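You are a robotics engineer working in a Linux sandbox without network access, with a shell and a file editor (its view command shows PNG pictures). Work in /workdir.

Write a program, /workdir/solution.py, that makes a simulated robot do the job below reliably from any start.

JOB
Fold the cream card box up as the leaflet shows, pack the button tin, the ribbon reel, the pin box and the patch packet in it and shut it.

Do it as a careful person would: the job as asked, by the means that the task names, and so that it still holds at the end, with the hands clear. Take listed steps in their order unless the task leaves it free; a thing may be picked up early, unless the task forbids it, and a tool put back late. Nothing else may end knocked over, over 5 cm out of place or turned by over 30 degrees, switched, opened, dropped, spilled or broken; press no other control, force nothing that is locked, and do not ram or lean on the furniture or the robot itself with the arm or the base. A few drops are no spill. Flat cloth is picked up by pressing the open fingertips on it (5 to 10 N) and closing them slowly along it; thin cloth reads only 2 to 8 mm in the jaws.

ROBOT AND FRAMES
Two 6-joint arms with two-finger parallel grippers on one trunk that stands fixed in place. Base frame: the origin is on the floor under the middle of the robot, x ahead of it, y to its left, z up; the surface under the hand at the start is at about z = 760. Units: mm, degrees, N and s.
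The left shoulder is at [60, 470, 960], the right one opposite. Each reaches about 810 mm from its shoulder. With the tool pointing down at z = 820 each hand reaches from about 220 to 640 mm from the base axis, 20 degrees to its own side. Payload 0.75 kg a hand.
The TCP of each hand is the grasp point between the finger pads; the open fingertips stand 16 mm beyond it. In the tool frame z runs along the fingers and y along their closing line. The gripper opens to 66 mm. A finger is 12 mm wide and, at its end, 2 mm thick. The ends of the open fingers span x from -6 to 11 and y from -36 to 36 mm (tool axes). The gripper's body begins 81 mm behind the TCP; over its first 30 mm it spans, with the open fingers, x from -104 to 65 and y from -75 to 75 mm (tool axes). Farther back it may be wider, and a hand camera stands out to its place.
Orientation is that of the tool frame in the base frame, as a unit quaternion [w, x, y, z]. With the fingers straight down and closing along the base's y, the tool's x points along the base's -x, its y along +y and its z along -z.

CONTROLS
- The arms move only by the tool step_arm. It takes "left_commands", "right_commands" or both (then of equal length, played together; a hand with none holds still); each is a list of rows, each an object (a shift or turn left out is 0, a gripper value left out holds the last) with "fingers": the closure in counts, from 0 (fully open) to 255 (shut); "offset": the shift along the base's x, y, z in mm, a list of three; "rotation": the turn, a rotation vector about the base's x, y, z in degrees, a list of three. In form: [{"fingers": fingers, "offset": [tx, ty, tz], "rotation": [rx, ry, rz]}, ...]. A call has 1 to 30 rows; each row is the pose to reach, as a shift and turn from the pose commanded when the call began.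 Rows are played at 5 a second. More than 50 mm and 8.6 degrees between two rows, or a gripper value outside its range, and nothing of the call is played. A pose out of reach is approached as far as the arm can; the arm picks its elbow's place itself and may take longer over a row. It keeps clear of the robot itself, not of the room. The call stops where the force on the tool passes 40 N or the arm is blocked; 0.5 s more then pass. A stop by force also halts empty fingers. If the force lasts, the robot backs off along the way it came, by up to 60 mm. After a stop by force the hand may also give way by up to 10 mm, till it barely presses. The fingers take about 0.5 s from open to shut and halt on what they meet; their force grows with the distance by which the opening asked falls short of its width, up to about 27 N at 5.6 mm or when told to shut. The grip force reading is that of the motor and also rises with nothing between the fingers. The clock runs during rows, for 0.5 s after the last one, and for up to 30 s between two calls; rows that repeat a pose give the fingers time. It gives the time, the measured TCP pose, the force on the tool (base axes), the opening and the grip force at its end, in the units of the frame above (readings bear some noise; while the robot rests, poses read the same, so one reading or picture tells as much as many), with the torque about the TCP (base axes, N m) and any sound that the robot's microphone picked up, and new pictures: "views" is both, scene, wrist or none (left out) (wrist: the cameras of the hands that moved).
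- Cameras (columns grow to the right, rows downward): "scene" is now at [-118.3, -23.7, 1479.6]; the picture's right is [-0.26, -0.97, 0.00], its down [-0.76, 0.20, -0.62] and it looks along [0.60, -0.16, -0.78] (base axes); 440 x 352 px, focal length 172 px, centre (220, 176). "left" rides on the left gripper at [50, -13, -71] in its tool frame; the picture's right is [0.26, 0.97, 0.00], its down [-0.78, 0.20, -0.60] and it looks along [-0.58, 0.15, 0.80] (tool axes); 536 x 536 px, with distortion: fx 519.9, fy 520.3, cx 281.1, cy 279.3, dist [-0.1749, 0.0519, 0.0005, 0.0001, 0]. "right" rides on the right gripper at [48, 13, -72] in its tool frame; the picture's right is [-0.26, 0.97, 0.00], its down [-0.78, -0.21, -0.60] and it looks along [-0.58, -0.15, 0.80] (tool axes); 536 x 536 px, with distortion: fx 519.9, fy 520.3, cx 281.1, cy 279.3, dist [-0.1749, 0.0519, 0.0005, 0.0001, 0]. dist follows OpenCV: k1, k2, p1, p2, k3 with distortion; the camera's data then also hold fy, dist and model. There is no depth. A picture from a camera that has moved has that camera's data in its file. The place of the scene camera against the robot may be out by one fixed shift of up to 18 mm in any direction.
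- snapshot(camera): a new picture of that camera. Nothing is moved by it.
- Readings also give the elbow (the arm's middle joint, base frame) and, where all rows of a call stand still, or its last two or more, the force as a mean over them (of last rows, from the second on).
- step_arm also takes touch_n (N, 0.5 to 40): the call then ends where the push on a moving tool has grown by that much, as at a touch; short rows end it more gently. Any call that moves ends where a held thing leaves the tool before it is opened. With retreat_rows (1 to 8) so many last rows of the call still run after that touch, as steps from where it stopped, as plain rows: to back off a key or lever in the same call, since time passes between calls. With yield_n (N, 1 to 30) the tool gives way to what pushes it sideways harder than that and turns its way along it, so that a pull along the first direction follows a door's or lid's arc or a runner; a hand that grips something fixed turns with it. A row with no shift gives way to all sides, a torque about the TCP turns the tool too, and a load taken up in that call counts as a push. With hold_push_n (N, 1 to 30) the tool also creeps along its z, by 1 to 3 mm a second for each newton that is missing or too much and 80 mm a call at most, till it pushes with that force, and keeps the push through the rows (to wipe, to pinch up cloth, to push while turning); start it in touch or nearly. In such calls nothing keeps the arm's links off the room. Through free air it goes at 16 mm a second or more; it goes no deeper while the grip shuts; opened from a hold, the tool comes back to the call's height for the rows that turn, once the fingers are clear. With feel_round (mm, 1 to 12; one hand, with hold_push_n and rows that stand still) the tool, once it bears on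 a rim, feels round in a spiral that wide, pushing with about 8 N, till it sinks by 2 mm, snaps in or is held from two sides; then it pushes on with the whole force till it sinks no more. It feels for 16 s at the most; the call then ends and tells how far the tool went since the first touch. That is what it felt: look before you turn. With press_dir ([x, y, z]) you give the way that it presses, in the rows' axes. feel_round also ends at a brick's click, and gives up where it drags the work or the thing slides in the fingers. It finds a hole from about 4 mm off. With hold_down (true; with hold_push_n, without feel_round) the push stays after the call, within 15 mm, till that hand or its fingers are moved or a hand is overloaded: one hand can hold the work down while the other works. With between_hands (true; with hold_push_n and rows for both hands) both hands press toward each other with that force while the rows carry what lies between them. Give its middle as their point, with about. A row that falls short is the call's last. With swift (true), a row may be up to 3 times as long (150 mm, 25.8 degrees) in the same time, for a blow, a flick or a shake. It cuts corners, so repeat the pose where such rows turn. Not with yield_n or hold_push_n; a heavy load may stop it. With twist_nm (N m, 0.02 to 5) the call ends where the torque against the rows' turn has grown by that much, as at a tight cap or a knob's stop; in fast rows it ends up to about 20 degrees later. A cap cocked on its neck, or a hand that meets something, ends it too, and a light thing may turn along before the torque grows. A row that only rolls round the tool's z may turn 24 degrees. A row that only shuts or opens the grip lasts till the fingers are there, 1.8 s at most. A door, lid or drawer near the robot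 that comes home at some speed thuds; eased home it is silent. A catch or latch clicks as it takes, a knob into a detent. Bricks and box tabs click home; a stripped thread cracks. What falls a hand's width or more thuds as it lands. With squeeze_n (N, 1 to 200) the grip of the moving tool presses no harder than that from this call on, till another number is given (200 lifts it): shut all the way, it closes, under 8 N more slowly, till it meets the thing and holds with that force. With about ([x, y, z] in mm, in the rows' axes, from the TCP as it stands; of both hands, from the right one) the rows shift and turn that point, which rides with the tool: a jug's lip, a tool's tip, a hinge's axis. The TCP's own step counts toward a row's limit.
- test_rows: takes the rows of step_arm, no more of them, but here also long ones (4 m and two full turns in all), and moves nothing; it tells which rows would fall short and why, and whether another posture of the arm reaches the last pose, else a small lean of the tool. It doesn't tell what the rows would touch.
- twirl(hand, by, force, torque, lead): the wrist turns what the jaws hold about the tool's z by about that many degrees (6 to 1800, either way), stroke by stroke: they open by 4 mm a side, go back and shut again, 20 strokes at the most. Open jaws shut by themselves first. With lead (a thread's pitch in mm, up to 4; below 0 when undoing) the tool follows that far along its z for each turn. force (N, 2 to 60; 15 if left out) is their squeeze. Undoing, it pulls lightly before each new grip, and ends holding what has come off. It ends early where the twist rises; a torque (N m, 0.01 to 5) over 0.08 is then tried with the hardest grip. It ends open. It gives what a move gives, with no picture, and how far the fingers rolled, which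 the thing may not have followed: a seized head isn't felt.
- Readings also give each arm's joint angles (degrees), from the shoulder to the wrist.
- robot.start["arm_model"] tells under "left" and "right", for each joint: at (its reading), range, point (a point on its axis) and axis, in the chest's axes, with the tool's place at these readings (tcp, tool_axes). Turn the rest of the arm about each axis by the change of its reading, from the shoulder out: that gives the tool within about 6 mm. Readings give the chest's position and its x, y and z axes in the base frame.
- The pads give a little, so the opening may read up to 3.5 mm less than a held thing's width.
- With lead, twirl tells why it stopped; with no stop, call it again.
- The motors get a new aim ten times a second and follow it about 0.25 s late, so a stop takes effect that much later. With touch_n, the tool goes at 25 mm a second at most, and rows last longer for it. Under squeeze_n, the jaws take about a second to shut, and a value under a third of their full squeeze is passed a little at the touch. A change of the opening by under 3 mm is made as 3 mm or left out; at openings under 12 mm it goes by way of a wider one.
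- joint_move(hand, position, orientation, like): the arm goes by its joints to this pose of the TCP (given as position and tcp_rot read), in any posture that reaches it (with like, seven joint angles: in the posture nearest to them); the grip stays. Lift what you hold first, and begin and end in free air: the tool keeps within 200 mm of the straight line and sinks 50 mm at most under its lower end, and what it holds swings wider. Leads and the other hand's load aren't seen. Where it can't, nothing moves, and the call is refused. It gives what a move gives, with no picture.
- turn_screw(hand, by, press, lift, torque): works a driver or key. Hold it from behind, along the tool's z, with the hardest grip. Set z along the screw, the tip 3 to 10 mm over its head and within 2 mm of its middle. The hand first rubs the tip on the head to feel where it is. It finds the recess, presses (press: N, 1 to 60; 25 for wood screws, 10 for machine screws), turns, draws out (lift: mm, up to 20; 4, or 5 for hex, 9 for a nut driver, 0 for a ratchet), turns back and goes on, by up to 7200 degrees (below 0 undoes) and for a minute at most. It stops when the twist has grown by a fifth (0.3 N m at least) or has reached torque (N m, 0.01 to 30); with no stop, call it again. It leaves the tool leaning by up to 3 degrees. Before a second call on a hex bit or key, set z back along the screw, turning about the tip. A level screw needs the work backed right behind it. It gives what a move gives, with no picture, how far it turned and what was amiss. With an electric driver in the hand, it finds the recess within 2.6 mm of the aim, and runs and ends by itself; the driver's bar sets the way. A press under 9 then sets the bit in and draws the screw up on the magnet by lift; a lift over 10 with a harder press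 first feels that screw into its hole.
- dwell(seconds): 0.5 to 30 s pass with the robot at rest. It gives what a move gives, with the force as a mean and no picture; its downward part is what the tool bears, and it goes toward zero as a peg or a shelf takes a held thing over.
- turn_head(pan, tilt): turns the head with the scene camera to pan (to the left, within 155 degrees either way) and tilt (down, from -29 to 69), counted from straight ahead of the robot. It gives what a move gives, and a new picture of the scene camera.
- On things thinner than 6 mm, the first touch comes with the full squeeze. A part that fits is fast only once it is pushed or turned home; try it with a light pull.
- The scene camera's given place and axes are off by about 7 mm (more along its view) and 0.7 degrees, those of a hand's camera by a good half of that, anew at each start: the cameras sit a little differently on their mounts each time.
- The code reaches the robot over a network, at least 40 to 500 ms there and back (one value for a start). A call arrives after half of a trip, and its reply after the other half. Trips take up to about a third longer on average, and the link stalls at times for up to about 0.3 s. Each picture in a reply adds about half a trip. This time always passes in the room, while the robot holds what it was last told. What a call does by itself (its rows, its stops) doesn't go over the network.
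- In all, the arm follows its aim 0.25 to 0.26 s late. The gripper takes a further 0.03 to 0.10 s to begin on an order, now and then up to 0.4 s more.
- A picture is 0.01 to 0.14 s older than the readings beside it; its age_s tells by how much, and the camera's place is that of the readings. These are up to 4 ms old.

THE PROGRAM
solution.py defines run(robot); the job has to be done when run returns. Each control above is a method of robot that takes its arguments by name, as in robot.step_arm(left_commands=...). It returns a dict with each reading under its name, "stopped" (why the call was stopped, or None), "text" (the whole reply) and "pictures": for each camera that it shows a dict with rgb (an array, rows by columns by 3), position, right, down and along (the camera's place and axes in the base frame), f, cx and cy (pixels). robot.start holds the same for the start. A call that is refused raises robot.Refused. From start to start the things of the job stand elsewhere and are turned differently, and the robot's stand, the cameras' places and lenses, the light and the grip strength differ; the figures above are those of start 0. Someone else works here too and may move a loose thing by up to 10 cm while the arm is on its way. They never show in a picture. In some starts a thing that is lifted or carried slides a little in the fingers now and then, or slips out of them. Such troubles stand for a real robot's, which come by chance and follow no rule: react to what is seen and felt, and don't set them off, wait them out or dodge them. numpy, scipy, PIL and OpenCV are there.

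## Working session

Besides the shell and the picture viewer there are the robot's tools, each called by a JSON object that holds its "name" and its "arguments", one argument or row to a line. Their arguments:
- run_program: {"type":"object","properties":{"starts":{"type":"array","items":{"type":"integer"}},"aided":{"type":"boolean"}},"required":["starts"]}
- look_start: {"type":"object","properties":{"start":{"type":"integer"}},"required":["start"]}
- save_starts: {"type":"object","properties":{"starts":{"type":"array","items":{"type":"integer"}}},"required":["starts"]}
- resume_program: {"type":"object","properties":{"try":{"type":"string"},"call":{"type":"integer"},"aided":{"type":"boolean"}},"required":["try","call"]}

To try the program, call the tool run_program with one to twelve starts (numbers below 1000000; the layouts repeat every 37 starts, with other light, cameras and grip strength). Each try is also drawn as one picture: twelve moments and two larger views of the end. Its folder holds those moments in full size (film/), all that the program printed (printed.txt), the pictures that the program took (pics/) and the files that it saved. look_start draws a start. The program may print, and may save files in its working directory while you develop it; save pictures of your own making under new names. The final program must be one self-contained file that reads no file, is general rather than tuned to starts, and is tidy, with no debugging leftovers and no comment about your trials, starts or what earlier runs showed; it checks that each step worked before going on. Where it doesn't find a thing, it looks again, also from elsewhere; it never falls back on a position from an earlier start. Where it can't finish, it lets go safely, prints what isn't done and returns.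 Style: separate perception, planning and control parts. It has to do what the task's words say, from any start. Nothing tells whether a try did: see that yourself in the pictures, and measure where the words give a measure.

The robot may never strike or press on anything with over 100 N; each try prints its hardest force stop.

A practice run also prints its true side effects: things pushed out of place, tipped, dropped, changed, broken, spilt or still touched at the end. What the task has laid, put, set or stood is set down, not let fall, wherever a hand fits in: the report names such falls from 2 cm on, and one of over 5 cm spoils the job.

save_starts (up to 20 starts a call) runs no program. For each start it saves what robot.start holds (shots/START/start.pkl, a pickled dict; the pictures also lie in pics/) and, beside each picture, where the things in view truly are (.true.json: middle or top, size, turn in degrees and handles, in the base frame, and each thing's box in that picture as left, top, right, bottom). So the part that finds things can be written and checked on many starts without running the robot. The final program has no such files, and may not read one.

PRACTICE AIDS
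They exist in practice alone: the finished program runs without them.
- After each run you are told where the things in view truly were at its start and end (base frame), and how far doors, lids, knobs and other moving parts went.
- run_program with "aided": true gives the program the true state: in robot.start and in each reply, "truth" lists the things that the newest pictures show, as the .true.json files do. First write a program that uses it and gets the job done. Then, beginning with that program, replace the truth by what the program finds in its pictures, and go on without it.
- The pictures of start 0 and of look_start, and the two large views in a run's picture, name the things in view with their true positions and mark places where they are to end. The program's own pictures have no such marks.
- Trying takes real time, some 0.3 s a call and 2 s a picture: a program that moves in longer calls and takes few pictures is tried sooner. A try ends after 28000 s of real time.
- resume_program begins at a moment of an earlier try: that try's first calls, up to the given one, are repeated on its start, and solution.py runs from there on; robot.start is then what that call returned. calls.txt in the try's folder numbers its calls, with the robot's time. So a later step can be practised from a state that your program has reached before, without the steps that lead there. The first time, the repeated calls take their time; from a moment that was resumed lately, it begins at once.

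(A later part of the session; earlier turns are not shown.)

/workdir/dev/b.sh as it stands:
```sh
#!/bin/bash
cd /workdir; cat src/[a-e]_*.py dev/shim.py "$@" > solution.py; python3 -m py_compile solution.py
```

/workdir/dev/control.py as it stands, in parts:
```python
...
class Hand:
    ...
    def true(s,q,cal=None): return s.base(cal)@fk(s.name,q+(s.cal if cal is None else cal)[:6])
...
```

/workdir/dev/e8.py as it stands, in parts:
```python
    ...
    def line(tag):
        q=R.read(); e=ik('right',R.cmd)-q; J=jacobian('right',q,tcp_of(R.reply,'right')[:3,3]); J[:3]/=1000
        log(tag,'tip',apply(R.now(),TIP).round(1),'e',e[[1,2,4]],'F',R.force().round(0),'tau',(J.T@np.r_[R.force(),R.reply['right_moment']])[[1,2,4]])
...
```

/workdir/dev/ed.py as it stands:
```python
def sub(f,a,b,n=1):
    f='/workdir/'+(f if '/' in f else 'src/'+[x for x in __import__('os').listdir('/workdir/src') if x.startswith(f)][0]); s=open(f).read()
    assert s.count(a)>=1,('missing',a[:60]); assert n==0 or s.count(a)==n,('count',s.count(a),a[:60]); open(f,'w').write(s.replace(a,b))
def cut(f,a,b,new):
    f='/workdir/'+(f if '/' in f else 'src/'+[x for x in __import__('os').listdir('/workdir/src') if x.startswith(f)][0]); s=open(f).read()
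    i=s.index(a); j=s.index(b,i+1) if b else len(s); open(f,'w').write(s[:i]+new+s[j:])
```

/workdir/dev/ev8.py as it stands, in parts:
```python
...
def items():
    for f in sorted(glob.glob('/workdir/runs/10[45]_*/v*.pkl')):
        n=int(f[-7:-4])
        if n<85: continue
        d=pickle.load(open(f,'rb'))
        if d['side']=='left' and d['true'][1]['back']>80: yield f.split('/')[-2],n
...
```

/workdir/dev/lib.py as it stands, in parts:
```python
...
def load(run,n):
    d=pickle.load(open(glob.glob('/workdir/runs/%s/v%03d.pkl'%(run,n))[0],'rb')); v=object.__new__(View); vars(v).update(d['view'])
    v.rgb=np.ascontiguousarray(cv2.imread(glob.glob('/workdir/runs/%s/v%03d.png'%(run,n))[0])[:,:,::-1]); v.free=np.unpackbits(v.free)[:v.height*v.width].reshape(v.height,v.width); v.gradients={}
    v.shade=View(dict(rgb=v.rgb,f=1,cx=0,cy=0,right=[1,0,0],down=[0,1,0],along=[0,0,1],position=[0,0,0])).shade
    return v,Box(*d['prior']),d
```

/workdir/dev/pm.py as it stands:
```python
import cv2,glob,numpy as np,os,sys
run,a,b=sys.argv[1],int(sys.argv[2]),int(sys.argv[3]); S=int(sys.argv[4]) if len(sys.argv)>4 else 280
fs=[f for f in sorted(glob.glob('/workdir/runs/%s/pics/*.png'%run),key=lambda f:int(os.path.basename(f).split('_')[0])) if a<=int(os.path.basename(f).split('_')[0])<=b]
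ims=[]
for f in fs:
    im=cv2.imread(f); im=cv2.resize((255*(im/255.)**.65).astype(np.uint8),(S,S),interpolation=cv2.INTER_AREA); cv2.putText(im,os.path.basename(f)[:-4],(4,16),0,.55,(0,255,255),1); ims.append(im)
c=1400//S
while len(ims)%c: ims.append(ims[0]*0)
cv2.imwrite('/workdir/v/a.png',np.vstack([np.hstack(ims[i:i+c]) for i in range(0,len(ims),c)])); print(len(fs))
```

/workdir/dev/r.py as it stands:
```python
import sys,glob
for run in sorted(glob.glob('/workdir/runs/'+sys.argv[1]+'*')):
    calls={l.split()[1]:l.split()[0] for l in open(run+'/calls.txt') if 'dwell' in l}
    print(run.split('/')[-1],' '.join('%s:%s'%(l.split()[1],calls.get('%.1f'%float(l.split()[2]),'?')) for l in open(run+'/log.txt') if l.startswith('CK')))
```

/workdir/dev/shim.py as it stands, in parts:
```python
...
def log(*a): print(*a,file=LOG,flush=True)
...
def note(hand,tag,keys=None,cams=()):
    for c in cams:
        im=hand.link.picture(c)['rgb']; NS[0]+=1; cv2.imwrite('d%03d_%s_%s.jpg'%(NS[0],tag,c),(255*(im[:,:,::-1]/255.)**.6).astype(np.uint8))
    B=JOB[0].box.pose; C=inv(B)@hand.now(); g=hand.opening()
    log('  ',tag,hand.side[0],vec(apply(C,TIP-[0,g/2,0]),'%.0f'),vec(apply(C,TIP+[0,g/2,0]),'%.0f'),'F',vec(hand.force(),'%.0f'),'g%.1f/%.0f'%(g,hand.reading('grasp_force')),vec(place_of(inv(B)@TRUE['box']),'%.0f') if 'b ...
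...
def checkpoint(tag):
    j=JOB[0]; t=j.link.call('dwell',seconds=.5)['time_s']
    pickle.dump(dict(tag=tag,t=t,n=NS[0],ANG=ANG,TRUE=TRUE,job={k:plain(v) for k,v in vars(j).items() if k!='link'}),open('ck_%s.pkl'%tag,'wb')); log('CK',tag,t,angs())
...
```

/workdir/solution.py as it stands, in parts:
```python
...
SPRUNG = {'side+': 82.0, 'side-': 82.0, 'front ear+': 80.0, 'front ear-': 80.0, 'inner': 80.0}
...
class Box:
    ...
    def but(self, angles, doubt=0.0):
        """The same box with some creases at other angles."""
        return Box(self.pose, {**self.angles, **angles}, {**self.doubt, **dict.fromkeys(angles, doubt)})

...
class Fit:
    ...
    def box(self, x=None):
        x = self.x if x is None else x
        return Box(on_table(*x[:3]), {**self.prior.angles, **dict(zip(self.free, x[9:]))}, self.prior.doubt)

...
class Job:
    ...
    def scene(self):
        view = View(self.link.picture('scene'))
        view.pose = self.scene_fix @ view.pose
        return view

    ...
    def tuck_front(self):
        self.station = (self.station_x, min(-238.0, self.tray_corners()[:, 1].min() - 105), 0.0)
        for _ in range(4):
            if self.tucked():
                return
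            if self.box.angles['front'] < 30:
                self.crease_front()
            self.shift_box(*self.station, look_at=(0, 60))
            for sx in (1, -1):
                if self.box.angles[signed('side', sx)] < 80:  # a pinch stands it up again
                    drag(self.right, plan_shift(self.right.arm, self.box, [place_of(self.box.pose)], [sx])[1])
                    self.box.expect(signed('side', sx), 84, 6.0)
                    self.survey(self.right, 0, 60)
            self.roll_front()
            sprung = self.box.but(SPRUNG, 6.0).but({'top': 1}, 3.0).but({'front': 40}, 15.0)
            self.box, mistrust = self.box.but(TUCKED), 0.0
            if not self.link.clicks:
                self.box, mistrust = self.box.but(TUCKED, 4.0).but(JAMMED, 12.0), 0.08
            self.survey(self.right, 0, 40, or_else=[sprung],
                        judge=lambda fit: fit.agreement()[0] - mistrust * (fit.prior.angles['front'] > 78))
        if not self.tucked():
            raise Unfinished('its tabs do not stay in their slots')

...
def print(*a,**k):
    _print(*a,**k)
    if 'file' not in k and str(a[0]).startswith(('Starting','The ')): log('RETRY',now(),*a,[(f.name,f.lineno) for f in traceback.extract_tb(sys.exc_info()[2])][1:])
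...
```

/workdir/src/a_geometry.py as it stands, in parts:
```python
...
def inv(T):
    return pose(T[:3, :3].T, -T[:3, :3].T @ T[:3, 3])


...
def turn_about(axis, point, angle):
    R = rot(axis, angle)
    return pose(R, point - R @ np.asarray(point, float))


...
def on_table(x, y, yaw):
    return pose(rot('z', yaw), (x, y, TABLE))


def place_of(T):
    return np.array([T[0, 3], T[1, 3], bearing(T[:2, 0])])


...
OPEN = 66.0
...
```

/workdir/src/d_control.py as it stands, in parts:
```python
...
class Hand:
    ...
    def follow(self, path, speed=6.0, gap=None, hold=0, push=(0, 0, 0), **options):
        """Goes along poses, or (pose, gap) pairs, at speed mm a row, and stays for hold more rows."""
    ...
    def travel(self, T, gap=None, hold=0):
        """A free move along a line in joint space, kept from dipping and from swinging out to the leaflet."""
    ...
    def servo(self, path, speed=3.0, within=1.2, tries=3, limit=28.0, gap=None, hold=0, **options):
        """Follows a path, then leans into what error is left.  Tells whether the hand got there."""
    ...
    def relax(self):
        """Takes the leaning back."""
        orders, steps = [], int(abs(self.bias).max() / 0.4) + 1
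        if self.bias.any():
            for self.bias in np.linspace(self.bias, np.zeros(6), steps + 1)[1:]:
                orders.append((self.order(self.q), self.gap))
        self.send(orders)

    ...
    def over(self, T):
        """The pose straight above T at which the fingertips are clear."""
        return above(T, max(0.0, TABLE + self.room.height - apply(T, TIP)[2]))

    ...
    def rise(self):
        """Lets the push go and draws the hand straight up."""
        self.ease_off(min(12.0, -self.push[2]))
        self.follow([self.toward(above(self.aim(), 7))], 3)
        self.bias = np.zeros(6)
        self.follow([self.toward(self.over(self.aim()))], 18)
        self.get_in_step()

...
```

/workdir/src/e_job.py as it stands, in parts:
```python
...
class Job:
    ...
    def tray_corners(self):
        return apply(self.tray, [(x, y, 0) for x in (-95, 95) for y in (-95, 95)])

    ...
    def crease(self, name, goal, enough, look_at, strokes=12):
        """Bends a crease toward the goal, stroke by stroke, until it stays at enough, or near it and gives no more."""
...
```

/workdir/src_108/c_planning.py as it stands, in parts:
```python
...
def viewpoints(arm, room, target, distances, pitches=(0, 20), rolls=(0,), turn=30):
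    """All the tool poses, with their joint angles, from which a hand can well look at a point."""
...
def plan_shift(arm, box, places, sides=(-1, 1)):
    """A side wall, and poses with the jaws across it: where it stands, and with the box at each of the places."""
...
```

```bash
cd /workdir; python3 dev/tk.py 110 111; for r in runs/110_* runs/111_*; do echo == $r; cut -c1-200 $r/log.txt | grep -v SHORT; done; cat src/[a-e]_*.py > solution.py
```

```text
110_start72 t971  s  77  82  76  80  32  86 |  78  79 104 105  93   2  90 | ez 16 fz 28 z 18 B[8 -7 2]       90  46 125 |  90  46 125 0
110_start72 t1115 s  81  82  81  81  52  85 |  84  84  89  89  86  23 100 | ez  7 fz  6 z 21 B[8 -8 2]       90  50 123 |  90  80  99 24
111_start0  t884  s  87  86  80  81  31  82 |  84  84  90  90  87   4 115 | ez  3 fz 11 z 17 B[3 -8 0]       90  50 123 |  90  50 123 0
111_start0  t1034 s  86  86  85  84  52  82 |  85  84 101  99  92  26  78 | ez  5 fz  8 z 18 B[-1 -11 0]     90  52 122 |  90  80  99 15
== runs/110_start72
RESUME /workdir/runs/109_start72/ck_crease_front.pkl
 t927 r v56 [386 -240 -0] [-8 4 1] 0.65/386 
 t945 r v57 [387 -238 0] [-5 4 1] 0.75/323 
  ROLL t945 inner=86 fe-=80 top=2 front=32 s-=82 fe+=76 s+=77 be-=76 be+=79 w-=1
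  rolled, clicks 0 inner=85 fe-=82 top=25 front=53 s-=82 fe+=81 s+=81 be-=76 be+=79 w-=1
 t1044 r v58 [397 -233 2] [-4 15 1] 0.63/333 front=53(+13 0.7) top=25(-21 0.8)
 t1073 r v59 [388 -248 1] [-6 3 1] 0.72/334 front=52(+10 0.7) top=25(-21 0.6) inner=85(+10 0.7)
 t1093 r v60 [387 -239 -0] [-7 4 1] 0.72/349 front=52(+11 0.7) top=25(-21 0.7) inner=85(+9 0.7)
  ROLL t1093 inner=85 fe-=81 top=25 front=52 s-=82 fe+=80 s+=81 be-=76 be+=79 w-=1
  SOUND heard: click, click
  rolled, clicks 2 inner=100 fe-=90 top=79 front=90 s-=89 fe+=90 s+=89 be-=75 be+=79 w-=1
 t1234 r v61 [379 -235 -1] [-6 8 1] 0.74/282 
CK tuck_front 1246.2 inner=100 fe-=90 top=79 front=90 s-=89 fe+=90 s+=89 be-=75 be+=79 w-=1
END 1254.2 inner=100 fe-=90 top=79 front=90 s-=89 fe+=90 s+=89 be-=75 be+=79 w-=1
== runs/111_start0
RESUME /workdir/runs/109_start0/ck_crease_front.pkl
 t848 r v48 [389 -241 -0] [3 9 1] 0.82/332 
 t864 r v49 [388 -237 -0] [2 12 1] 0.70/329 
  ROLL t864 inner=81 fe-=81 top=2 front=31 s-=85 fe+=80 be-=77 s+=87 be+=79
  rolled, clicks 0 inner=108 fe-=89 top=35 front=87 s-=88 fe+=89 be-=77 s+=88 be+=79 back=2
 t982 r v51(x2) [399 -218 3] [3 10 1] 0.70/365 fe+=85(-5 0.0) top=26(-18 0.5) inner=82(+15 0.5)
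 t1011 r v52 [388 -234 1] [2 12 1] 0.77/346 top=26(-14 0.9) inner=82(+13 0.9)
  ROLL t1011 inner=82 fe-=84 top=26 front=51 s-=86 fe+=84 be-=77 s+=86 be+=78
  SOUND heard: click, click
  rolled, clicks 2 inner=98 fe-=90 top=81 front=90 s-=89 fe+=90 be-=77 s+=89 be+=78
 t1129 r v53 [384 -226 -0] [4 12 1] 0.75/289 
CK tuck_front 1142.1 inner=98 fe-=90 top=81 front=90 s-=89 fe+=90 be-=77 s+=89 be+=78
END 1150.5 inner=98 fe-=90 top=81 front=90 s-=89 fe+=90 be-=77 s+=89 be+=78
```

```bash
cd /workdir/dev; cat > p2.py <<'EOF'
from ed import *
sub('e','''            sprung = self.box.but(SPRUNG, 6.0).but({'top': 1}, 3.0).but({'front': 40}, 15.0)
''','''            sprung = [self.box.but(SPRUNG, 6.0).but({'top': top}, 3.0).but({'front': 40}, 15.0) for top in (1, 25)]
''')
sub('e','or_else=[sprung],','or_else=sprung,')
EOF
python3 p2.py; cd ..; cat src/[a-e]_*.py > solution.py; ls shots | tr '\n' ' '; ls shots/7 shots/7/pics runs/107_start7 | head -40; python3 - <<'EOF'
import json,glob
for s in range(37):
    fs=glob.glob('/workdir/shots/%d/pics/*scene.true.json'%s)
    if not fs: continue
    d=json.load(open(fs[0])); d=d if isinstance(d,list) else d.get('things',d)
    o=[(t['name'],[round(v) for v in t.get('centre',t.get('top',[]))][:2]) for t in d if not t['name'].startswith('cream card box ') and t['name'] not in ('button tin','ribbon reel','pin box','patch packet','blue shorts','red t-shirt','leaflet')]
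    if any('thread' in n or 'needle' in n for n,_ in o): print(s,o)
EOF
```

```text
0 1 10 11 12 13 14 15 16 17 18 19 2 20 21 22 23 24 25 26 27 28 29 3 30 31 32 33 34 35 36 4 5 6 7 8 9 runs/107_start7:
calls.txt
ck_find_work.pkl
ck_fold_sides.pkl
d018_drag_scene.jpg
d019_drag_right.jpg
d020_drag_scene.jpg
d021_drag_right.jpg
d022_drag_scene.jpg
d023_drag_right.jpg
d024_drag_scene.jpg
d025_drag_right.jpg
d041_drag_scene.jpg
d042_drag_right.jpg
d043_drag_scene.jpg
d044_drag_right.jpg
film
film.png
log.txt
pics
printed.txt
solution.py
trace.txt
v001.pkl
v001.png
v002.pkl
v002.png
v003.pkl
v003.png
v004.pkl
v004.png
v005.pkl
v005.png
v006.pkl
v006.png
v007.pkl
v007.png
v008.pkl
v008.png
v009.pkl
```

```bash
cd /workdir; find shots/7 -type f | head; python3 - <<'EOF'
import json,glob
for s in range(37):
    fs=glob.glob('/workdir/shots/%d/**/*scene*.true.json'%s,recursive=True)
    if not fs: continue
    d=json.load(open(fs[0])); d=d if isinstance(d,list) else d.get('things',d)
    o=[(t['name'],[round(v) for v in t.get('centre',t.get('top',[]))][:2]) for t in d if not t['name'].startswith('cream card box ') and t['name'] not in ('button tin','ribbon reel','pin box','patch packet','blue shorts','red t-shirt','leaflet')]
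    print(s,o)
EOF
ls runs/106_start44/pics | head -20
```

```text
shots/7/start.pkl
shots/7/pics/000_scene.png
shots/7/pics/000_left.json
shots/7/pics/000_left.png
shots/7/pics/000_scene.json
shots/7/pics/000_scene.true.json
shots/7/pics/000_right.true.json
shots/7/pics/000_right.png
shots/7/pics/000_left.true.json
shots/7/pics/000_right.json
0 [('cream card box', [397, -302]), ('wooden tray', [362, 93])]
1 [('cream card box', [403, -307]), ('wooden tray', [353, 92]), ('handwritten list', [644, 127])]
2 [('cream card box', [455, -252]), ('wooden tray', [417, 123])]
3 [('cream card box', [382, -309]), ('wooden tray', [360, 114])]
4 [('cream card box', [403, -257]), ('wooden tray', [389, 135])]
5 [('cream card box', [445, -250]), ('wooden tray', [378, 128])]
6 [('cream card box', [479, -407]), ('wooden tray', [460, 33])]
7 [('cream card box', [445, -350]), ('wooden tray', [441, 72])]
8 [('cream card box', [501, -303]), ('wooden tray', [458, 88])]
9 [('cream card box', [495, -400]), ('wooden tray', [428, 16])]
10 [('cream card box', [394, -154]), ('wooden tray', [399, 209])]
11 [('cream card box', [392, -350]), ('wooden tray', [434, 87])]
12 [('cream card box', [510, -403]), ('wooden tray', [472, 28])]
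13 [('cream card box', [461, -402]), ('wooden tray', [435, 25])]
14 [('cream card box', [347, -204]), ('wooden tray', [385, 135])]
15 [('cream card box', [423, -255]), ('wooden tray', [385, 75])]
16 [('cream card box', [377, -151]), ('wooden tray', [379, 208])]
17 [('cream card box', [392, -303]), ('wooden tray', [381, 83]), ('handwritten list', [644, 127])]
18 [('cream card box', [416, -153]), ('wooden tray', [408, 181])]
19 [('cream card box', [395, -300]), ('wooden tray', [372, 107])]
20 [('cream card box', [435, -357]), ('wooden tray', [378, 67])]
21 [('cream card box', [445, -350]), ('wooden tray', [437, 78])]
22 [('cream card box', [450, -258]), ('wooden tray', [418, 93])]
23 [('cream card box', [445, -350]), ('wooden tray', [425, 88])]
24 [('cream card box', [434, -304]), ('wooden tray', [425, 136])]
25 [('cream card box', [401, -251]), ('wooden tray', [427, 146])]
26 [('cream card box', [434, -355]), ('wooden tray', [407, -4])]
27 [('cream card box', [405, -202]), ('wooden tray', [354, 136])]
28 [('cream card box', [445, -250]), ('wooden tray', [401, 130])]
29 [('cream card box', [426, -354]), ('wooden tray', [402, 64])]
30 [('cream card box', [459, -405]), ('wooden tray', [459, 30])]
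31 [('cream card box', [367, -157])]
32 [('cream card box', [423, -250])]
33 [('cream card box', [445, -350]), ('wooden tray', [414, 36])]
34 [('cream card box', [474, -204]), ('wooden tray', [420, 154])]
35 [('cream card box', [399, -254]), ('wooden tray', [406, 98])]
36 [('cream card box', [389, -302]), ('wooden tray', [350, 118])]
000_left.json
000_left.png
000_right.json
000_right.png
000_scene.json
000_scene.png
006_right.json
006_right.png
009_right.json
009_right.png
011_right.json
011_right.png
015_right.json
015_right.png
018_right.json
018_right.png
020_right.json
020_right.png
025_right.json
025_right.png
```

View /workdir/runs/106_start44/film.png

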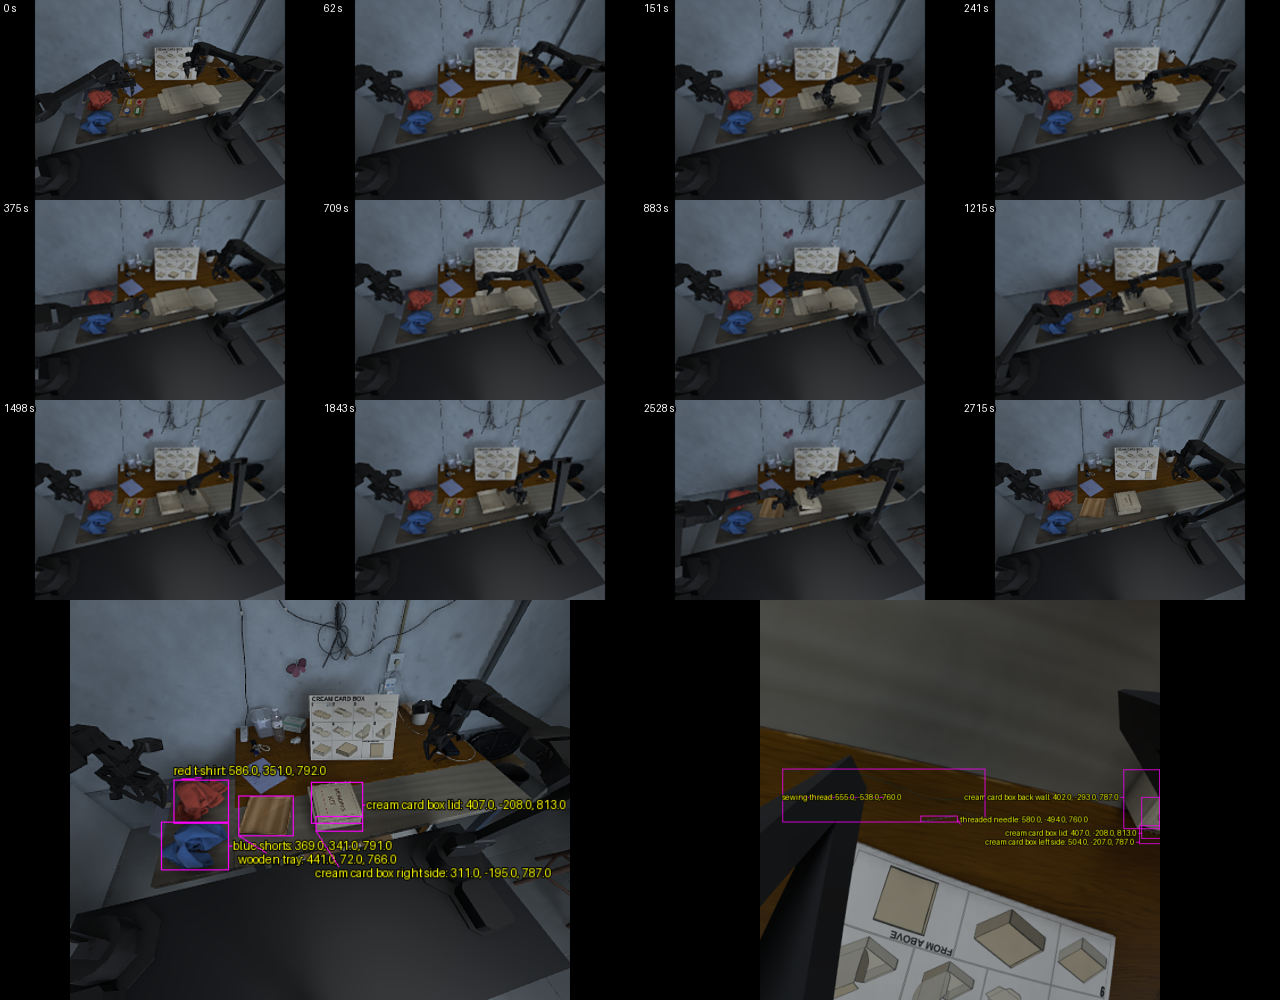

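```bash
cd /workdir; cut -c1-170 runs/107_start7/log.txt | head -50; grep -l "thread" -r shots/*/pics/*.true.json runs/107_start7/pics/*.json 2>/dev/null | head; python3 - <<'EOF'
import cv2,numpy as np,glob
fs=sorted(glob.glob('/workdir/runs/107_start7/v0*.png'))[:10]
ims=[cv2.resize((255*(cv2.imread(f)/255.)**.65).astype(np.uint8),(280,280),interpolation=cv2.INTER_AREA) for f in fs]
cv2.imwrite('/workdir/v/a.png',np.vstack([np.hstack(ims[:5]),np.hstack(ims[5:10])]))
EOF
```

```text
 t65 cal right [0.0 -0.3 0.0 -0.4 2.7 -0.0 -0.1 -0.2 -0.1 -2.5 5.0 9.1] [-9.0 -2.1 -0.1]
CK find_work 73.5 be+=2
 t75 r v11 [437 -352 -0] [-8 -2 -0] 0.98/128 
  bend 0->0 d8 lean 0 [-2.3 8.4]
 t117 r v12 [444 -352 -0] [-8 -2 -0] 1.00/167 s-=1(+1 1.0)
  STOP row 2 (right hand):  at 40 N  t151 bend:2371 bend:1670
  bend 1->16 d8 lean 0 [-2.3 6.1]
 t157 r v13 [450 -352 -1] [-9 -1 0] 0.98/166 s-=8(+0 1.0)
  bend 8->58 d9 lean 0 [-2.7 8.1]
 t196 r v14 [457 -352 -1] [-9 -2 -0] 0.97/229 s-=27(-1 1.0)
  bend 26->81 d15 lean 0 [14.5]
 t225 r v15 [459 -352 -1] [-9 -2 -0] 0.81/280 s-=40(-0 0.9)
  bend 39->149 d21 lean 0 
 t254 r v16 [465 -350 -1] [-8 -0 -0] 0.76/250 s-=75(+0 0.8)
  bend 75->162 d45 lean 0 
 t290 r v17 [478 -350 -1] [-7 -1 -0] 0.81/252 s-=86(-0 0.6)
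   drag r [-105 1 37] [-107 1 36] F [3 1 -1] g1.9/33 [8 1 -1] fe-=-12 s-=73 be-=-12 be+=2
    box z 765.0 tilt 1
   drag r [-184 -4 36] [-186 -4 35] F [2 2 -2] g1.9/33 [-73 -2 1] fe-=-12 s-=73 be-=-12 be+=2
    box z 764.0 tilt 1
   drag r [-186 74 37] [-188 74 36] F [-1 -2 0] g1.9/33 [-73 75 1] fe-=-12 s-=73 be-=-12 be+=2
    box z 765.0 tilt 1
   drag r [-175 74 35] [-177 74 35] F [-2 -2 -0] g1.9/33 [-70 77 1] fe-=-12 s-=90 be-=-12 be+=2
    box z 763.0 tilt 1
 t315 r v26 [399 -273 -0] [-10 0 -0] 0.81/198 
 t357 cal left [-1.0 -0.1 0.3 2.7 -0.9 -2.3 -0.3 -0.0 -0.2 7.1 -3.4 -7.0] [-10.4 0.4 -0.1]
 t375 r v37 [399 -273 -0] [-10 -0 -0] 0.90/102 
  bend 0->15 d8 lean -16 [-2.3 8.4]
 t411 r v38 [394 -274 0] [-8 0 0] 0.74/198 s+=7(-0 1.0)
  bend 7->57 d8 lean -16 [-2.3 7.2]
 t449 r v39 [387 -274 -0] [-9 0 -0] 0.91/248 s+=27(-1 1.0)
  bend 26->81 d15 lean -16 [15.8]
 t482 r v40 [382 -276 -0] [-9 0 -0] 0.92/272 s+=43(-1 1.0)
   drag r [-95 0 36] [-96 1 36] F [2 2 -2] g1.9/27 [10 -2 0] fe-=-12 s-=89 be-=-12 s+=43 be+=1
    box z 765.0 tilt 1
   drag r [-78 2 36] [-80 2 36] F [-2 -2 1] g1.9/27 [26 -1 0] fe-=-12 s-=88 be-=-12 s+=43 be+=1
    box z 764.0 tilt 2
 t501 r v45 [399 -278 -0] [-9 -1 -0] 0.95/161 
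  bend 43->153 d23 lean -16 
 t532 r v46 [398 -279 -0] [-9 0 -0] 0.89/312 s+=78(-0 0.9)
CK fold_sides 534.2 fe-=-12 s-=86 be-=-12 s+=78
END 545.3 fe-=-12 s-=86 be-=-12 s+=78
```

View /workdir/v/a.png

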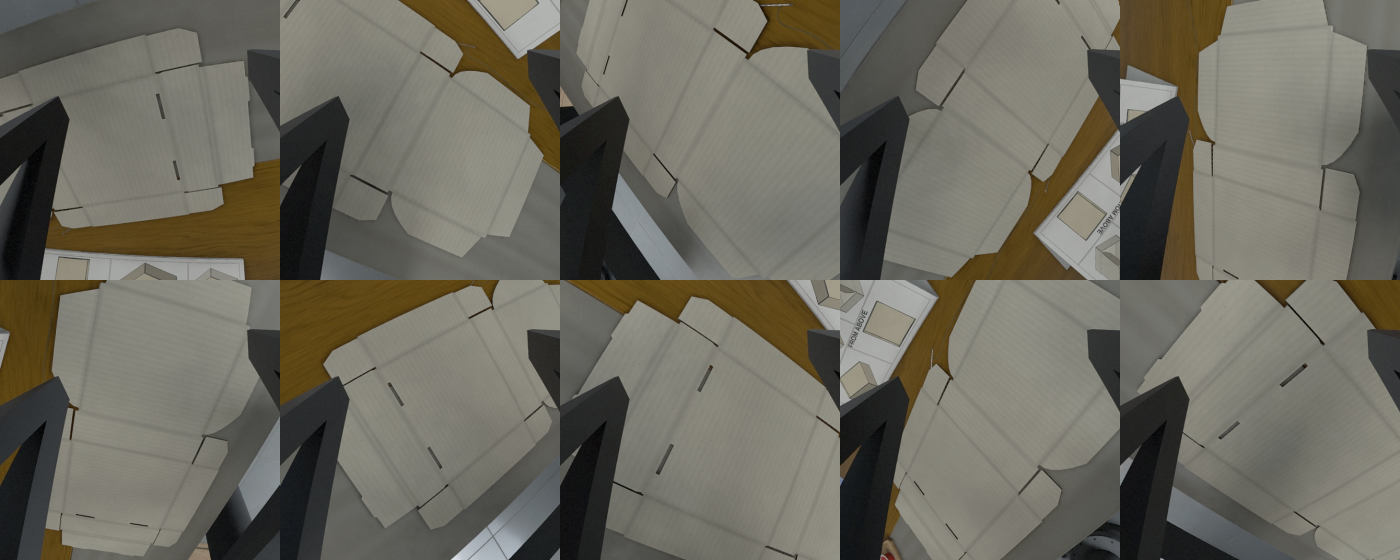

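```bash
cd /workdir; python3 dev/r.py 107; cat > dev/x1.py <<'EOF'
OPT['before']='fold_sides'
_absorb=absorb; SEEN={}
def absorb(r):
    _absorb(r)
    for t in r.get('truth',[]):
        if 'thread' in t['name']:
            s=str({k:(np.round(v).tolist() if isinstance(v,(list,float)) else v) for k,v in t.items() if k not in('box','name')})[:330]
            if SEEN.get(t['name'])!=s: SEEN[t['name']]=s; log('   TRUE',t['name'],s)
def peek(job,tag):
    h=job.right
    T,q=min(viewpoints(h.arm,job.room,np.array([555,-550,760.]),(230,280),pitches=(0,20,35)),key=lambda o:np.linalg.norm(o[1]-h.q))
    h.travel(T,OPEN,hold=1); note(h,tag,cams=('right',))
def extra(job):
    if OPT['from']=='find_work':
        peek(job,'start')
        job.crease('side-',162,76,(-50,20)); peek(job,'creased'); checkpoint('side1')
    job.station = (job.station_x, min(-245.0, job.tray_corners()[:, 1].min() - 230), 0.0)
    x,y,yaw=job.station; here=place_of(job.box.pose); h=job.right
    side,path=plan_shift(h.arm,job.box,[here,(min(x,here[0]),min(y,here[1]),yaw),(x,y,yaw)])
    HEEL=14
    P=[here,(min(x,here[0]),min(y,here[1]),yaw),(x,y,yaw)]
    H=[on_table(*p)@turn_about('y',(147,0,0),HEEL)@inv(on_table(*p))@T for p,T in zip(P,path[1:])]
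    h.travel(h.over(path[0]), 34.0); h.follow(path[:1], 9); h.follow([], gap=0, hold=6, squeeze_n=25)
    for T in H+[path[-1]]:
        h.servo([T], 7, within=2.0, tries=2); note(h,'drag',cams=('scene','right')); log('    box z',TRUE['z'],'tilt',TRUE['tilt'])
    h.relax(); h.follow([], gap=34.0, hold=3); h.rise(); peek(job,'end')
EOF
dev/b.sh dev/x1.py; grep -n "def turn_about" -A8 src/a_geometry.py; grep -n "^PANELS" -B3 -A26 src/a_geometry.py
```

```text
107_start44 find_work:28 fold_sides:393
107_start7 find_work:27 fold_sides:310
85:def turn_about(axis, point, angle):
86-    R = rot(axis, angle)
87-    return pose(R, point - R @ np.asarray(point, float))
88-
89-
90-def twist(x, about=np.zeros(3)):
91-    """The small motion x = (rotation vector, shift), turning about a point."""
92-    R = from_rotvec(x[:3])
93-    return pose(R, about - R @ about + x[3:6])
264-        (100, -150), (91.5, -148.5)]
265-SLOT = [(35, 82.6), (35, 87), (71.2, 87), (71.2, 82.6)]
266-# name: parent, middle of the crease, direction away from the parent, outline in the flat blank
267:PANELS = {
268-    'floor': (None, None, None, symmetric([(96.5, -91.5), (96.5, 91.5)])),
269-    'side+': ('floor', (96.5, 0), (1, 0), SIDE),
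270-    'side-': ('floor', (-96.5, 0), (-1, 0), mirrored(SIDE)),
271-    'front ear+': ('side+', (122, 88.4), (0, 1), FRONT_EAR),
272-    'front ear-': ('side-', (-122, 88.4), (0, 1), mirrored(FRONT_EAR)),
273-    'back ear+': ('side+', (122, -88.4), (0, -1), BACK_EAR),
274-    'back ear-': ('side-', (-122, -88.4), (0, -1), mirrored(BACK_EAR)),
275-    'front': ('floor', (0, 91.5), (0, 1), symmetric([(97.5, 91.5), (97.5, 142.6)])),
276-    'top': ('front', (0, 142.6), (0, 1), symmetric([(94, 142.6), (94, 149.3)])),
277-    'inner': ('top', (0, 149.3), (0, 1),
278-              symmetric([(94, 149.3), (91.6, 198.4), (71, 198.4), (69, 201.3), (38, 201.3), (36, 198.4)])),
279-    'back': ('floor', (0, -91.5), (0, -1), symmetric([(96.5, -142.7), (96.5, -91.5)])),
280-    'lid': ('back', (0, -142.7), (0, -1), symmetric([(92.9, -316), (92.9, -142.7)])),
281-    'wing+': ('lid', (91.5, -230), (1, 0), WING),
282-    'wing-': ('lid', (-91.5, -230), (-1, 0), mirrored(WING)),
283-    'flap': ('lid', (0, -316), (0, -1), symmetric([(75.1, -358.6), (87.5, -316)]))}
284-NAMES = list(PANELS)
285-TUCKED = {'side+': 89.0, 'side-': 89.0, 'front ear+': 89.6, 'front ear-': 89.6,
286-          'front': 89.5, 'top': 84.0, 'inner': 95.0}
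287-JAMMED = {'top': 30.0, 'inner': 120.0}  # the front wall stands, but its tabs have missed their slots
288-SPRUNG = {'side+': 82.0, 'side-': 82.0, 'front ear+': 80.0, 'front ear-': 80.0, 'inner': 80.0}
289-HINGES = NAMES[1:]
290-
291-
292-def signed(name, sign):
293-    return name + ('+' if sign > 0 else '-')
```

{"name": "resume_program", "arguments": {
  "try": "107_start7",
  "call": 27,
  "aided": true
}}

```text
start 7: the program ran to its end; ended at 258 s after 116 calls; force stops 0; side effects: none; picture: runs/112_start7/film.png
truly, at the start (base frame, mm): cream card box middle [445.0, -350.0, 762.0], turned 180.0 degrees; button tin middle [412.0, 126.0, 774.0], turned -17.0 degrees; cream card box inside top [445.0, -352.0, 763.0], turned 180.0 degrees; ribbon reel middle [470.0, 18.0, 774.0], turned -17.0 degrees; pin box middle [495.0, 101.0, 773.0], turned -17.0 degrees; patch packet middle [387.0, 43.0, 774.0], turned -17.0 degrees; wooden tray middle [441.0, 72.0, 766.0], turned -17.0 degrees; cream card box right front ear middle [323.0, -233.0, 761.0], turned to 0.0 degrees (shut 90.0, open 0.0); cream card box front wall middle [445.0, -233.0, 761.0], turned to 0.0 degrees (shut 90.0, open 0.0); cream card box wall top middle [445.0, -204.0, 761.0], turned to -0.0 degrees (shut 90.0, open 0.0); cream card box inner wall middle [445.0, -176.0, 761.0], turned to -0.0 degrees (shut 90.0, open 0.0); cream card box right side middle [323.0, -350.0, 762.0], turned to 0.0 degrees (shut 90.0, open 0.0); cream card box left front ear middle [567.0, -233.0, 762.0], turned to 0.0 degrees (shut 90.0, open 0.0); cream card box right back ear middle [323.0, -467.0, 762.0], turned to -0.0 degrees (shut 90.0, open 0.0); cream card box left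 side middle [567.0, -350.0, 762.0], turned to 0.0 degrees (shut 90.0, open 0.0); blue shorts middle [369.0, 341.0, 791.0], its own corners (two of the hem, then the upper outer ends) [[320.0, 357.0, 761.0], [362.0, 241.0, 761.0], [403.0, 290.0, 761.0], [400.0, 335.0, 761.0]], the middle of its top edge [462.0, 371.0, 765.0], 26% lying open
truly, at the end (base frame, mm): cream card box middle [407.0, -271.0, 762.0], turned -180.0 degrees; button tin middle [412.0, 126.0, 774.0], turned -17.0 degrees; cream card box inside top [407.0, -273.0, 763.0], turned -180.0 degrees; ribbon reel middle [470.0, 18.0, 774.0], turned -17.0 degrees; pin box middle [495.0, 101.0, 773.0], turned -17.0 degrees; patch packet middle [387.0, 43.0, 774.0], turned -17.0 degrees; cream card box lid flap middle [409.0, -608.0, 762.0], turned to -0.0 degrees (shut 90.0, open 0.0); cream card box left lid wing middle [520.0, -503.0, 762.0], turned to 0.1 degrees (shut 90.0, open 0.0); cream card box lid middle [408.0, -500.0, 762.0], turned to 0.1 degrees (shut 90.0, open 0.0); sewing thread middle [571.0, -590.0, 760.0]; threaded needle middle [598.0, -492.0, 760.0], turned 26.0 degrees; cream card box right lid wing middle [296.0, -504.0, 762.0], turned to 0.2 degrees (shut 90.0, open 0.0); cream card box back wall middle [408.0, -388.0, 762.0], turned to 0.0 degrees (shut 90.0, open 0.0); cream card box left back ear middle [530.0, -387.0, 762.0], turned to 1.2 degrees (shut 90.0, open 0.0); blue shorts middle [369.0, 341.0, 791.0], its own corners (two of the hem, then the upper outer ends) [[320.0, 357.0, 761.0], [362.0, 241.0, 761.0], [403.0, 290.0, 761.0], [400.0, 335.0, 761.0]], the middle of its top edge [462.0, 371.0, 765.0], 26% lying open; cream card box right back ear middle [303.0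, -388.0, 786.0], turned to -12.0 degrees (shut 90.0, open 0.0)
truly, parts that move: cream card box right front ear turns from 90 (shut) to 0 (open) degrees: 0 at the start, -31.3 to 0 on the way, -11.8 at the end; cream card box front wall turns from 90 (shut) to 0 (open) degrees: 0 at the start, 0 to 0.1 on the way, 0 at the end; cream card box wall top turns from 90 (shut) to 0 (open) degrees: -0 at the start, -0 to -0 on the way, -0 at the end; cream card box inner wall turns from 90 (shut) to 0 (open) degrees: -0 at the start, -0 to -0 on the way, -0 at the end; cream card box right side turns from 90 (shut) to 0 (open) degrees: 0 at the start, 0 to 149.3 on the way, 85.6 at the end; cream card box left front ear turns from 90 (shut) to 0 (open) degrees: 0 at the start, 0 to 0.2 on the way, 0.2 at the end; cream card box right back ear turns from 90 (shut) to 0 (open) degrees: -0 at the start, -31.7 to -0 on the way, -12 at the end; cream card box left side turns from 90 (shut) to 0 (open) degrees: 0 at the start, 0 to 0 on the way, 0 at the end
```

```bash
cd /workdir; cut -c1-260 runs/112_start7/log.txt; python3 - <<'EOF'
import cv2,numpy as np,glob
fs=sorted(glob.glob('/workdir/runs/112_start7/d*right.jpg')); sc=sorted(glob.glob('/workdir/runs/112_start7/d*scene.jpg'))
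ims=[cv2.resize(cv2.imread(f),(460,460),interpolation=cv2.INTER_AREA) for f in (fs[0],fs[1],fs[-1])]
s=[cv2.resize(cv2.imread(f)[110:230,190:380],(460,290),interpolation=cv2.INTER_CUBIC) for f in sc[:3]]
cv2.imwrite('/workdir/v/a.png',np.vstack([np.hstack(ims),np.hstack(s)]))
EOF
```

```text
RESUME /workdir/runs/107_start7/ck_find_work.pkl
   TRUE threaded needle {'centre': [596.0, -490.0, 760.0], 'size': [1.0, 1.0, 44.0], 'yaw': -153.0, 'tilt': 90, 'foot_top_z': [760.0, 761.0]}
   TRUE sewing thread {'centre': [602.0, -635.0, 760.0], 'corners': [[644.0, -784.0, 760.0], [603.0, -502.0, 760.0], [586.0, -506.0, 760.0], [644.0, -784.0, 760.0]], 'top_z': 760.0}
   start r [133 -182 184] [190 -215 184] F [5 -3 0] g65.9/0 [9 2 0] be+=2
 t81 r v12 [434 -351 -0] [-11 -1 -0] 0.95/82 
  bend 0->45 d8 lean 0 [-2.3 4.6]
 t127 r v13 [439 -351 -0] [-9 -1 -0] 0.97/200 s-=19(-0 1.0)
  bend 19->69 d12 lean 0 [11.5]
 t157 r v14 [446 -351 -1] [-8 -1 0] 0.88/247 s-=33(-1 0.9)
  bend 32->147 d17 lean 0 
 t189 r v15 [450 -350 -0] [-9 -1 -0] 0.74/250 s-=75(+0 0.8)
  bend 75->162 d45 lean 0 
 t223 r v16 [457 -350 1] [-8 -1 -0] 0.79/254 s-=86(-0 0.6)
   TRUE sewing thread {'centre': [608.0, -633.0, 760.0], 'corners': [[643.0, -782.0, 760.0], [601.0, -498.0, 760.0], [590.0, -505.0, 760.0], [643.0, -782.0, 760.0]], 'top_z': 760.0}
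   TRUE threaded needle {'centre': [597.0, -491.0, 760.0], 'size': [1.0, 1.0, 44.0], 'yaw': 26.0, 'tilt': 90, 'foot_top_z': [760.0, 761.0]}
   creased r [-16 -262 136] [-48 -204 136] F [-2 0 -0] g65.9/0 [8 0 0] fe-=-12 s-=86 be+=1 be-=-12
CK side1 227.7 fe-=-12 s-=86 be+=1 be-=-12
   drag r [-80 0 92] [-82 0 92] F [-2 -1 -1] g1.9/33 [15 0 0] fe-=-12 s-=89 be+=1 be-=-12 back=-1
    box z 799.0 tilt 15
   drag r [-140 3 93] [-141 3 94] F [4 1 -0] g1.9/33 [-45 2 -1] fe-=-12 s-=89 be+=1 be-=-12 back=-1
    box z 799.0 tilt 15
   drag r [-138 80 92] [-140 80 93] F [-2 -1 -0] g1.9/34 [-43 78 -2] fe-=-12 s-=89 be+=1 be-=-12 back=-1
    box z 799.0 tilt 15
   drag r [-153 80 35] [-155 80 35] F [0 2 1] g1.9/33 [-49 79 -1] fe-=-12 s-=89 be+=1 be-=-12
    box z 764.0 tilt 1
   TRUE sewing thread {'centre': [571.0, -590.0, 760.0], 'corners': [[607.0, -510.0, 760.0], [589.0, -509.0, 760.0], [594.0, -702.0, 760.0], [594.0, -702.0, 760.0]], 'top_z': 760.0}
   TRUE threaded needle {'centre': [598.0, -492.0, 760.0], 'size': [1.0, 1.0, 44.0], 'yaw': 26.0, 'tilt': 90, 'foot_top_z': [760.0, 761.0]}
   end r [10 -252 97] [-21 -194 97] F [-3 1 -0] g65.9/0 [-49 79 -1] fe-=-12 s-=86 be+=1 be-=-12
END 257.9 fe-=-12 s-=86 be+=1 be-=-12
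```

View /workdir/v/a.png

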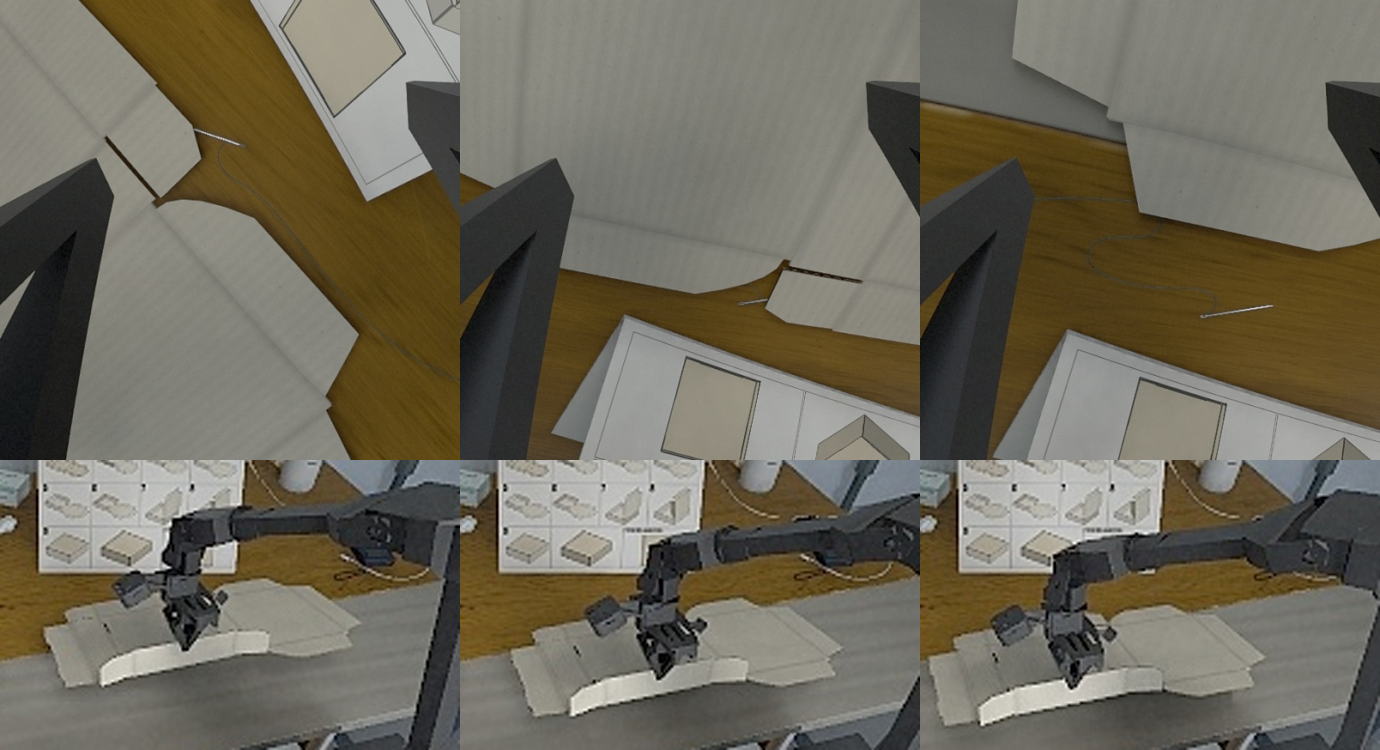

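```bash
cd /workdir; python3 - <<'EOF'
import json,glob,pickle
for s in (7,11):
    d=json.load(open('/workdir/shots/%d/pics/000_scene.true.json'%s)); d=d if isinstance(d,list) else d.get('things',d)
    print(s,[(t['name'],[round(v) for v in t['centre']],t.get('yaw')) for t in d if t['name'] in('cream card box','blue shorts','leaflet','wooden tray')])
EOF
grep -n "NEAREST_X" src/*.py; ls -d runs/*_start11 runs/*_start48; ls runs/106_start48/pics/*right.png | head -16 | tr '\n' ' '; python3 dev/pm.py 106_start48 5 30 350
```

```text
7 [('cream card box', [445, -350, 762], 180.0), ('wooden tray', [441, 72, 766], -17.0), ('blue shorts', [369, 341, 791], None)]
11 [('cream card box', [392, -350, 762], -164.0), ('wooden tray', [434, 87, 766], 109.0), ('blue shorts', [369, 341, 791], None)]
src/c_planning.py:9:NEAREST_X = 256.0  # nearer than this, a hand that works on the table comes close to the robot's trunk
src/e_job.py:154:                cramped = Crease(self.box, name).at(0, OPEN, 8)[0, 3] < NEAREST_X
src/e_job.py:168:        first = 1 if Crease(self.box, 'side-').at(0, OPEN, 8)[0, 3] < NEAREST_X else -1
runs/085_start11
runs/089_start11
runs/090_start11
runs/106_start48
runs/106_start48/pics/000_right.png runs/106_start48/pics/006_right.png runs/106_start48/pics/008_right.png runs/106_start48/pics/011_right.png runs/106_start48/pics/015_right.png runs/106_start48/pics/018_right.png runs/106_start48/pics/020_right.png runs/106_start48/pics/023_right.png runs/106_start48/pics/025_right.png runs/106_start48/pics/030_right.png runs/106_start48/pics/034_right.png runs/106_start48/pics/037_right.png runs/106_start48/pics/071_right.png runs/106_start48/pics/1009_right.png runs/106_start48/pics/100_right.png runs/106_start48/pics/1011_right.png 9
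```

View /workdir/v/a.png

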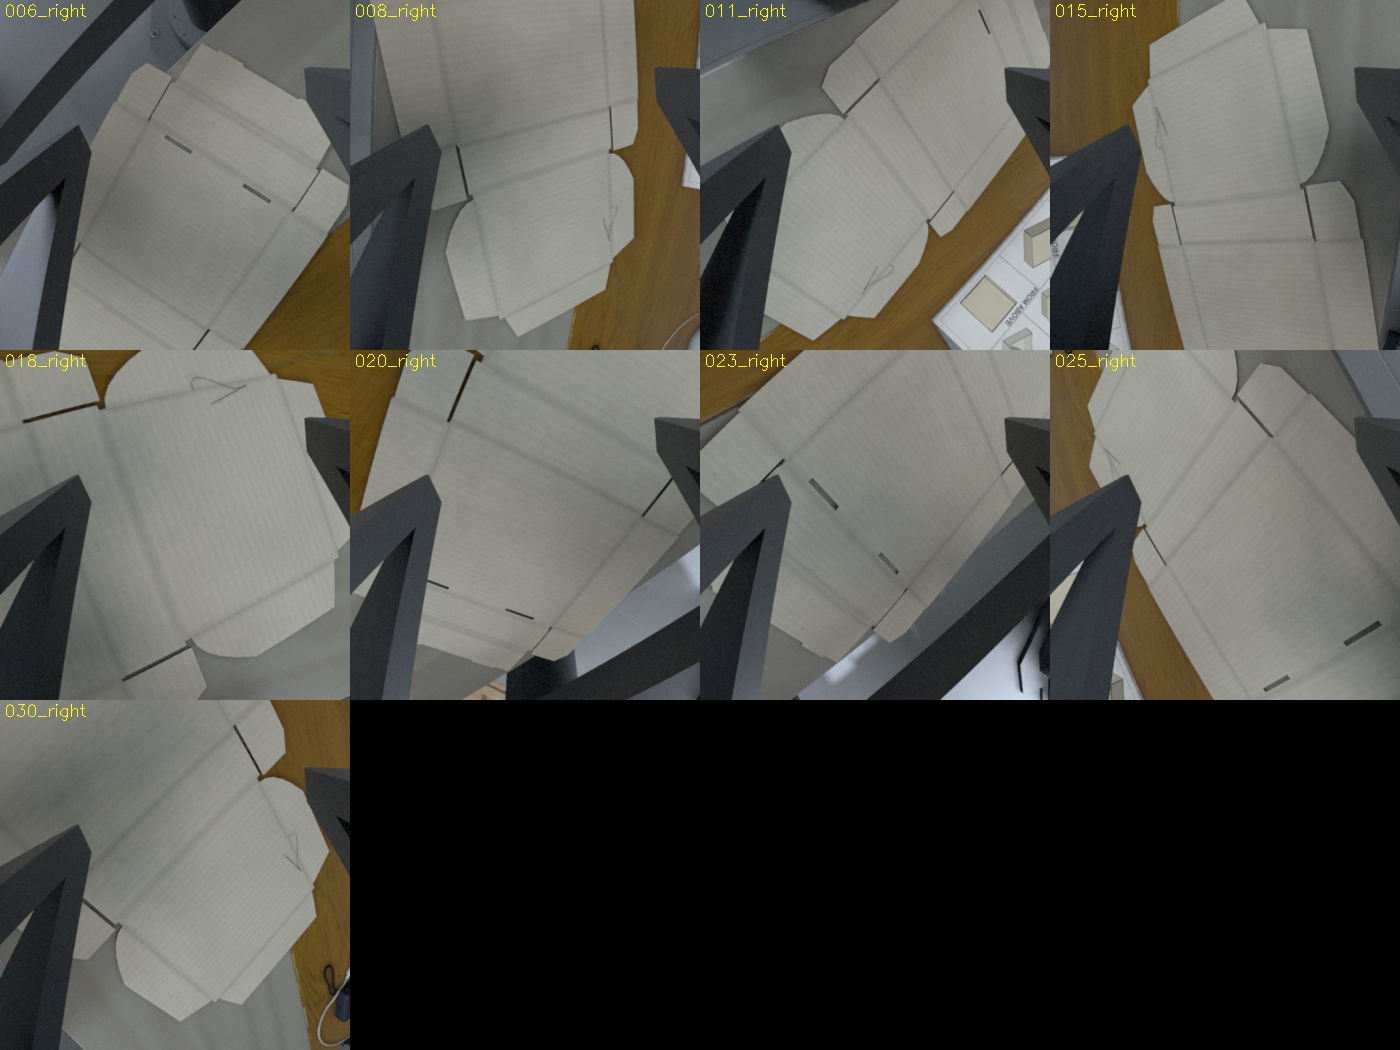

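```bash
cd /workdir; cat src/[a-e]_*.py > solution.py; cat > dev/edge.py <<'EOF'
import json,cv2,numpy as np
ims=[]
for s in (7,2,8,12,20,22,24,26,29,32,34,15):
    c=json.load(open('/workdir/shots/%d/pics/000_scene.json'%s)); im=cv2.imread('/workdir/shots/%d/pics/000_scene.png'%s)
    X,Y=np.meshgrid(np.arange(650,150,-2.),np.arange(100,-750,-2.),indexing='ij'); P=np.stack([X,Y,X*0+760],-1)-c['position']
    z=P@np.array(c['along']); u=c['f']*(P@np.array(c['right']))/z+c['cx']; v=c['f']*(P@np.array(c['down']))/z+c['cy']
    o=cv2.remap(im,u.astype(np.float32),v.astype(np.float32),cv2.INTER_CUBIC); o=(255*(o/255.)**.6).astype(np.uint8)
    for x in (200,250,300): cv2.line(o,(0,(650-x)//2),(30,(650-x)//2),(0,0,255),1); cv2.line(o,(400,(650-x)//2),(425,(650-x)//2),(0,0,255),1)
    cv2.putText(o,str(s),(4,16),0,.55,(0,255,255),1); ims.append(o)
cv2.imwrite('/workdir/v/a.png',np.vstack([np.hstack(ims[i:i+3]) for i in range(0,12,3)]))
EOF
python3 dev/edge.py
```

```text
(no output)
```

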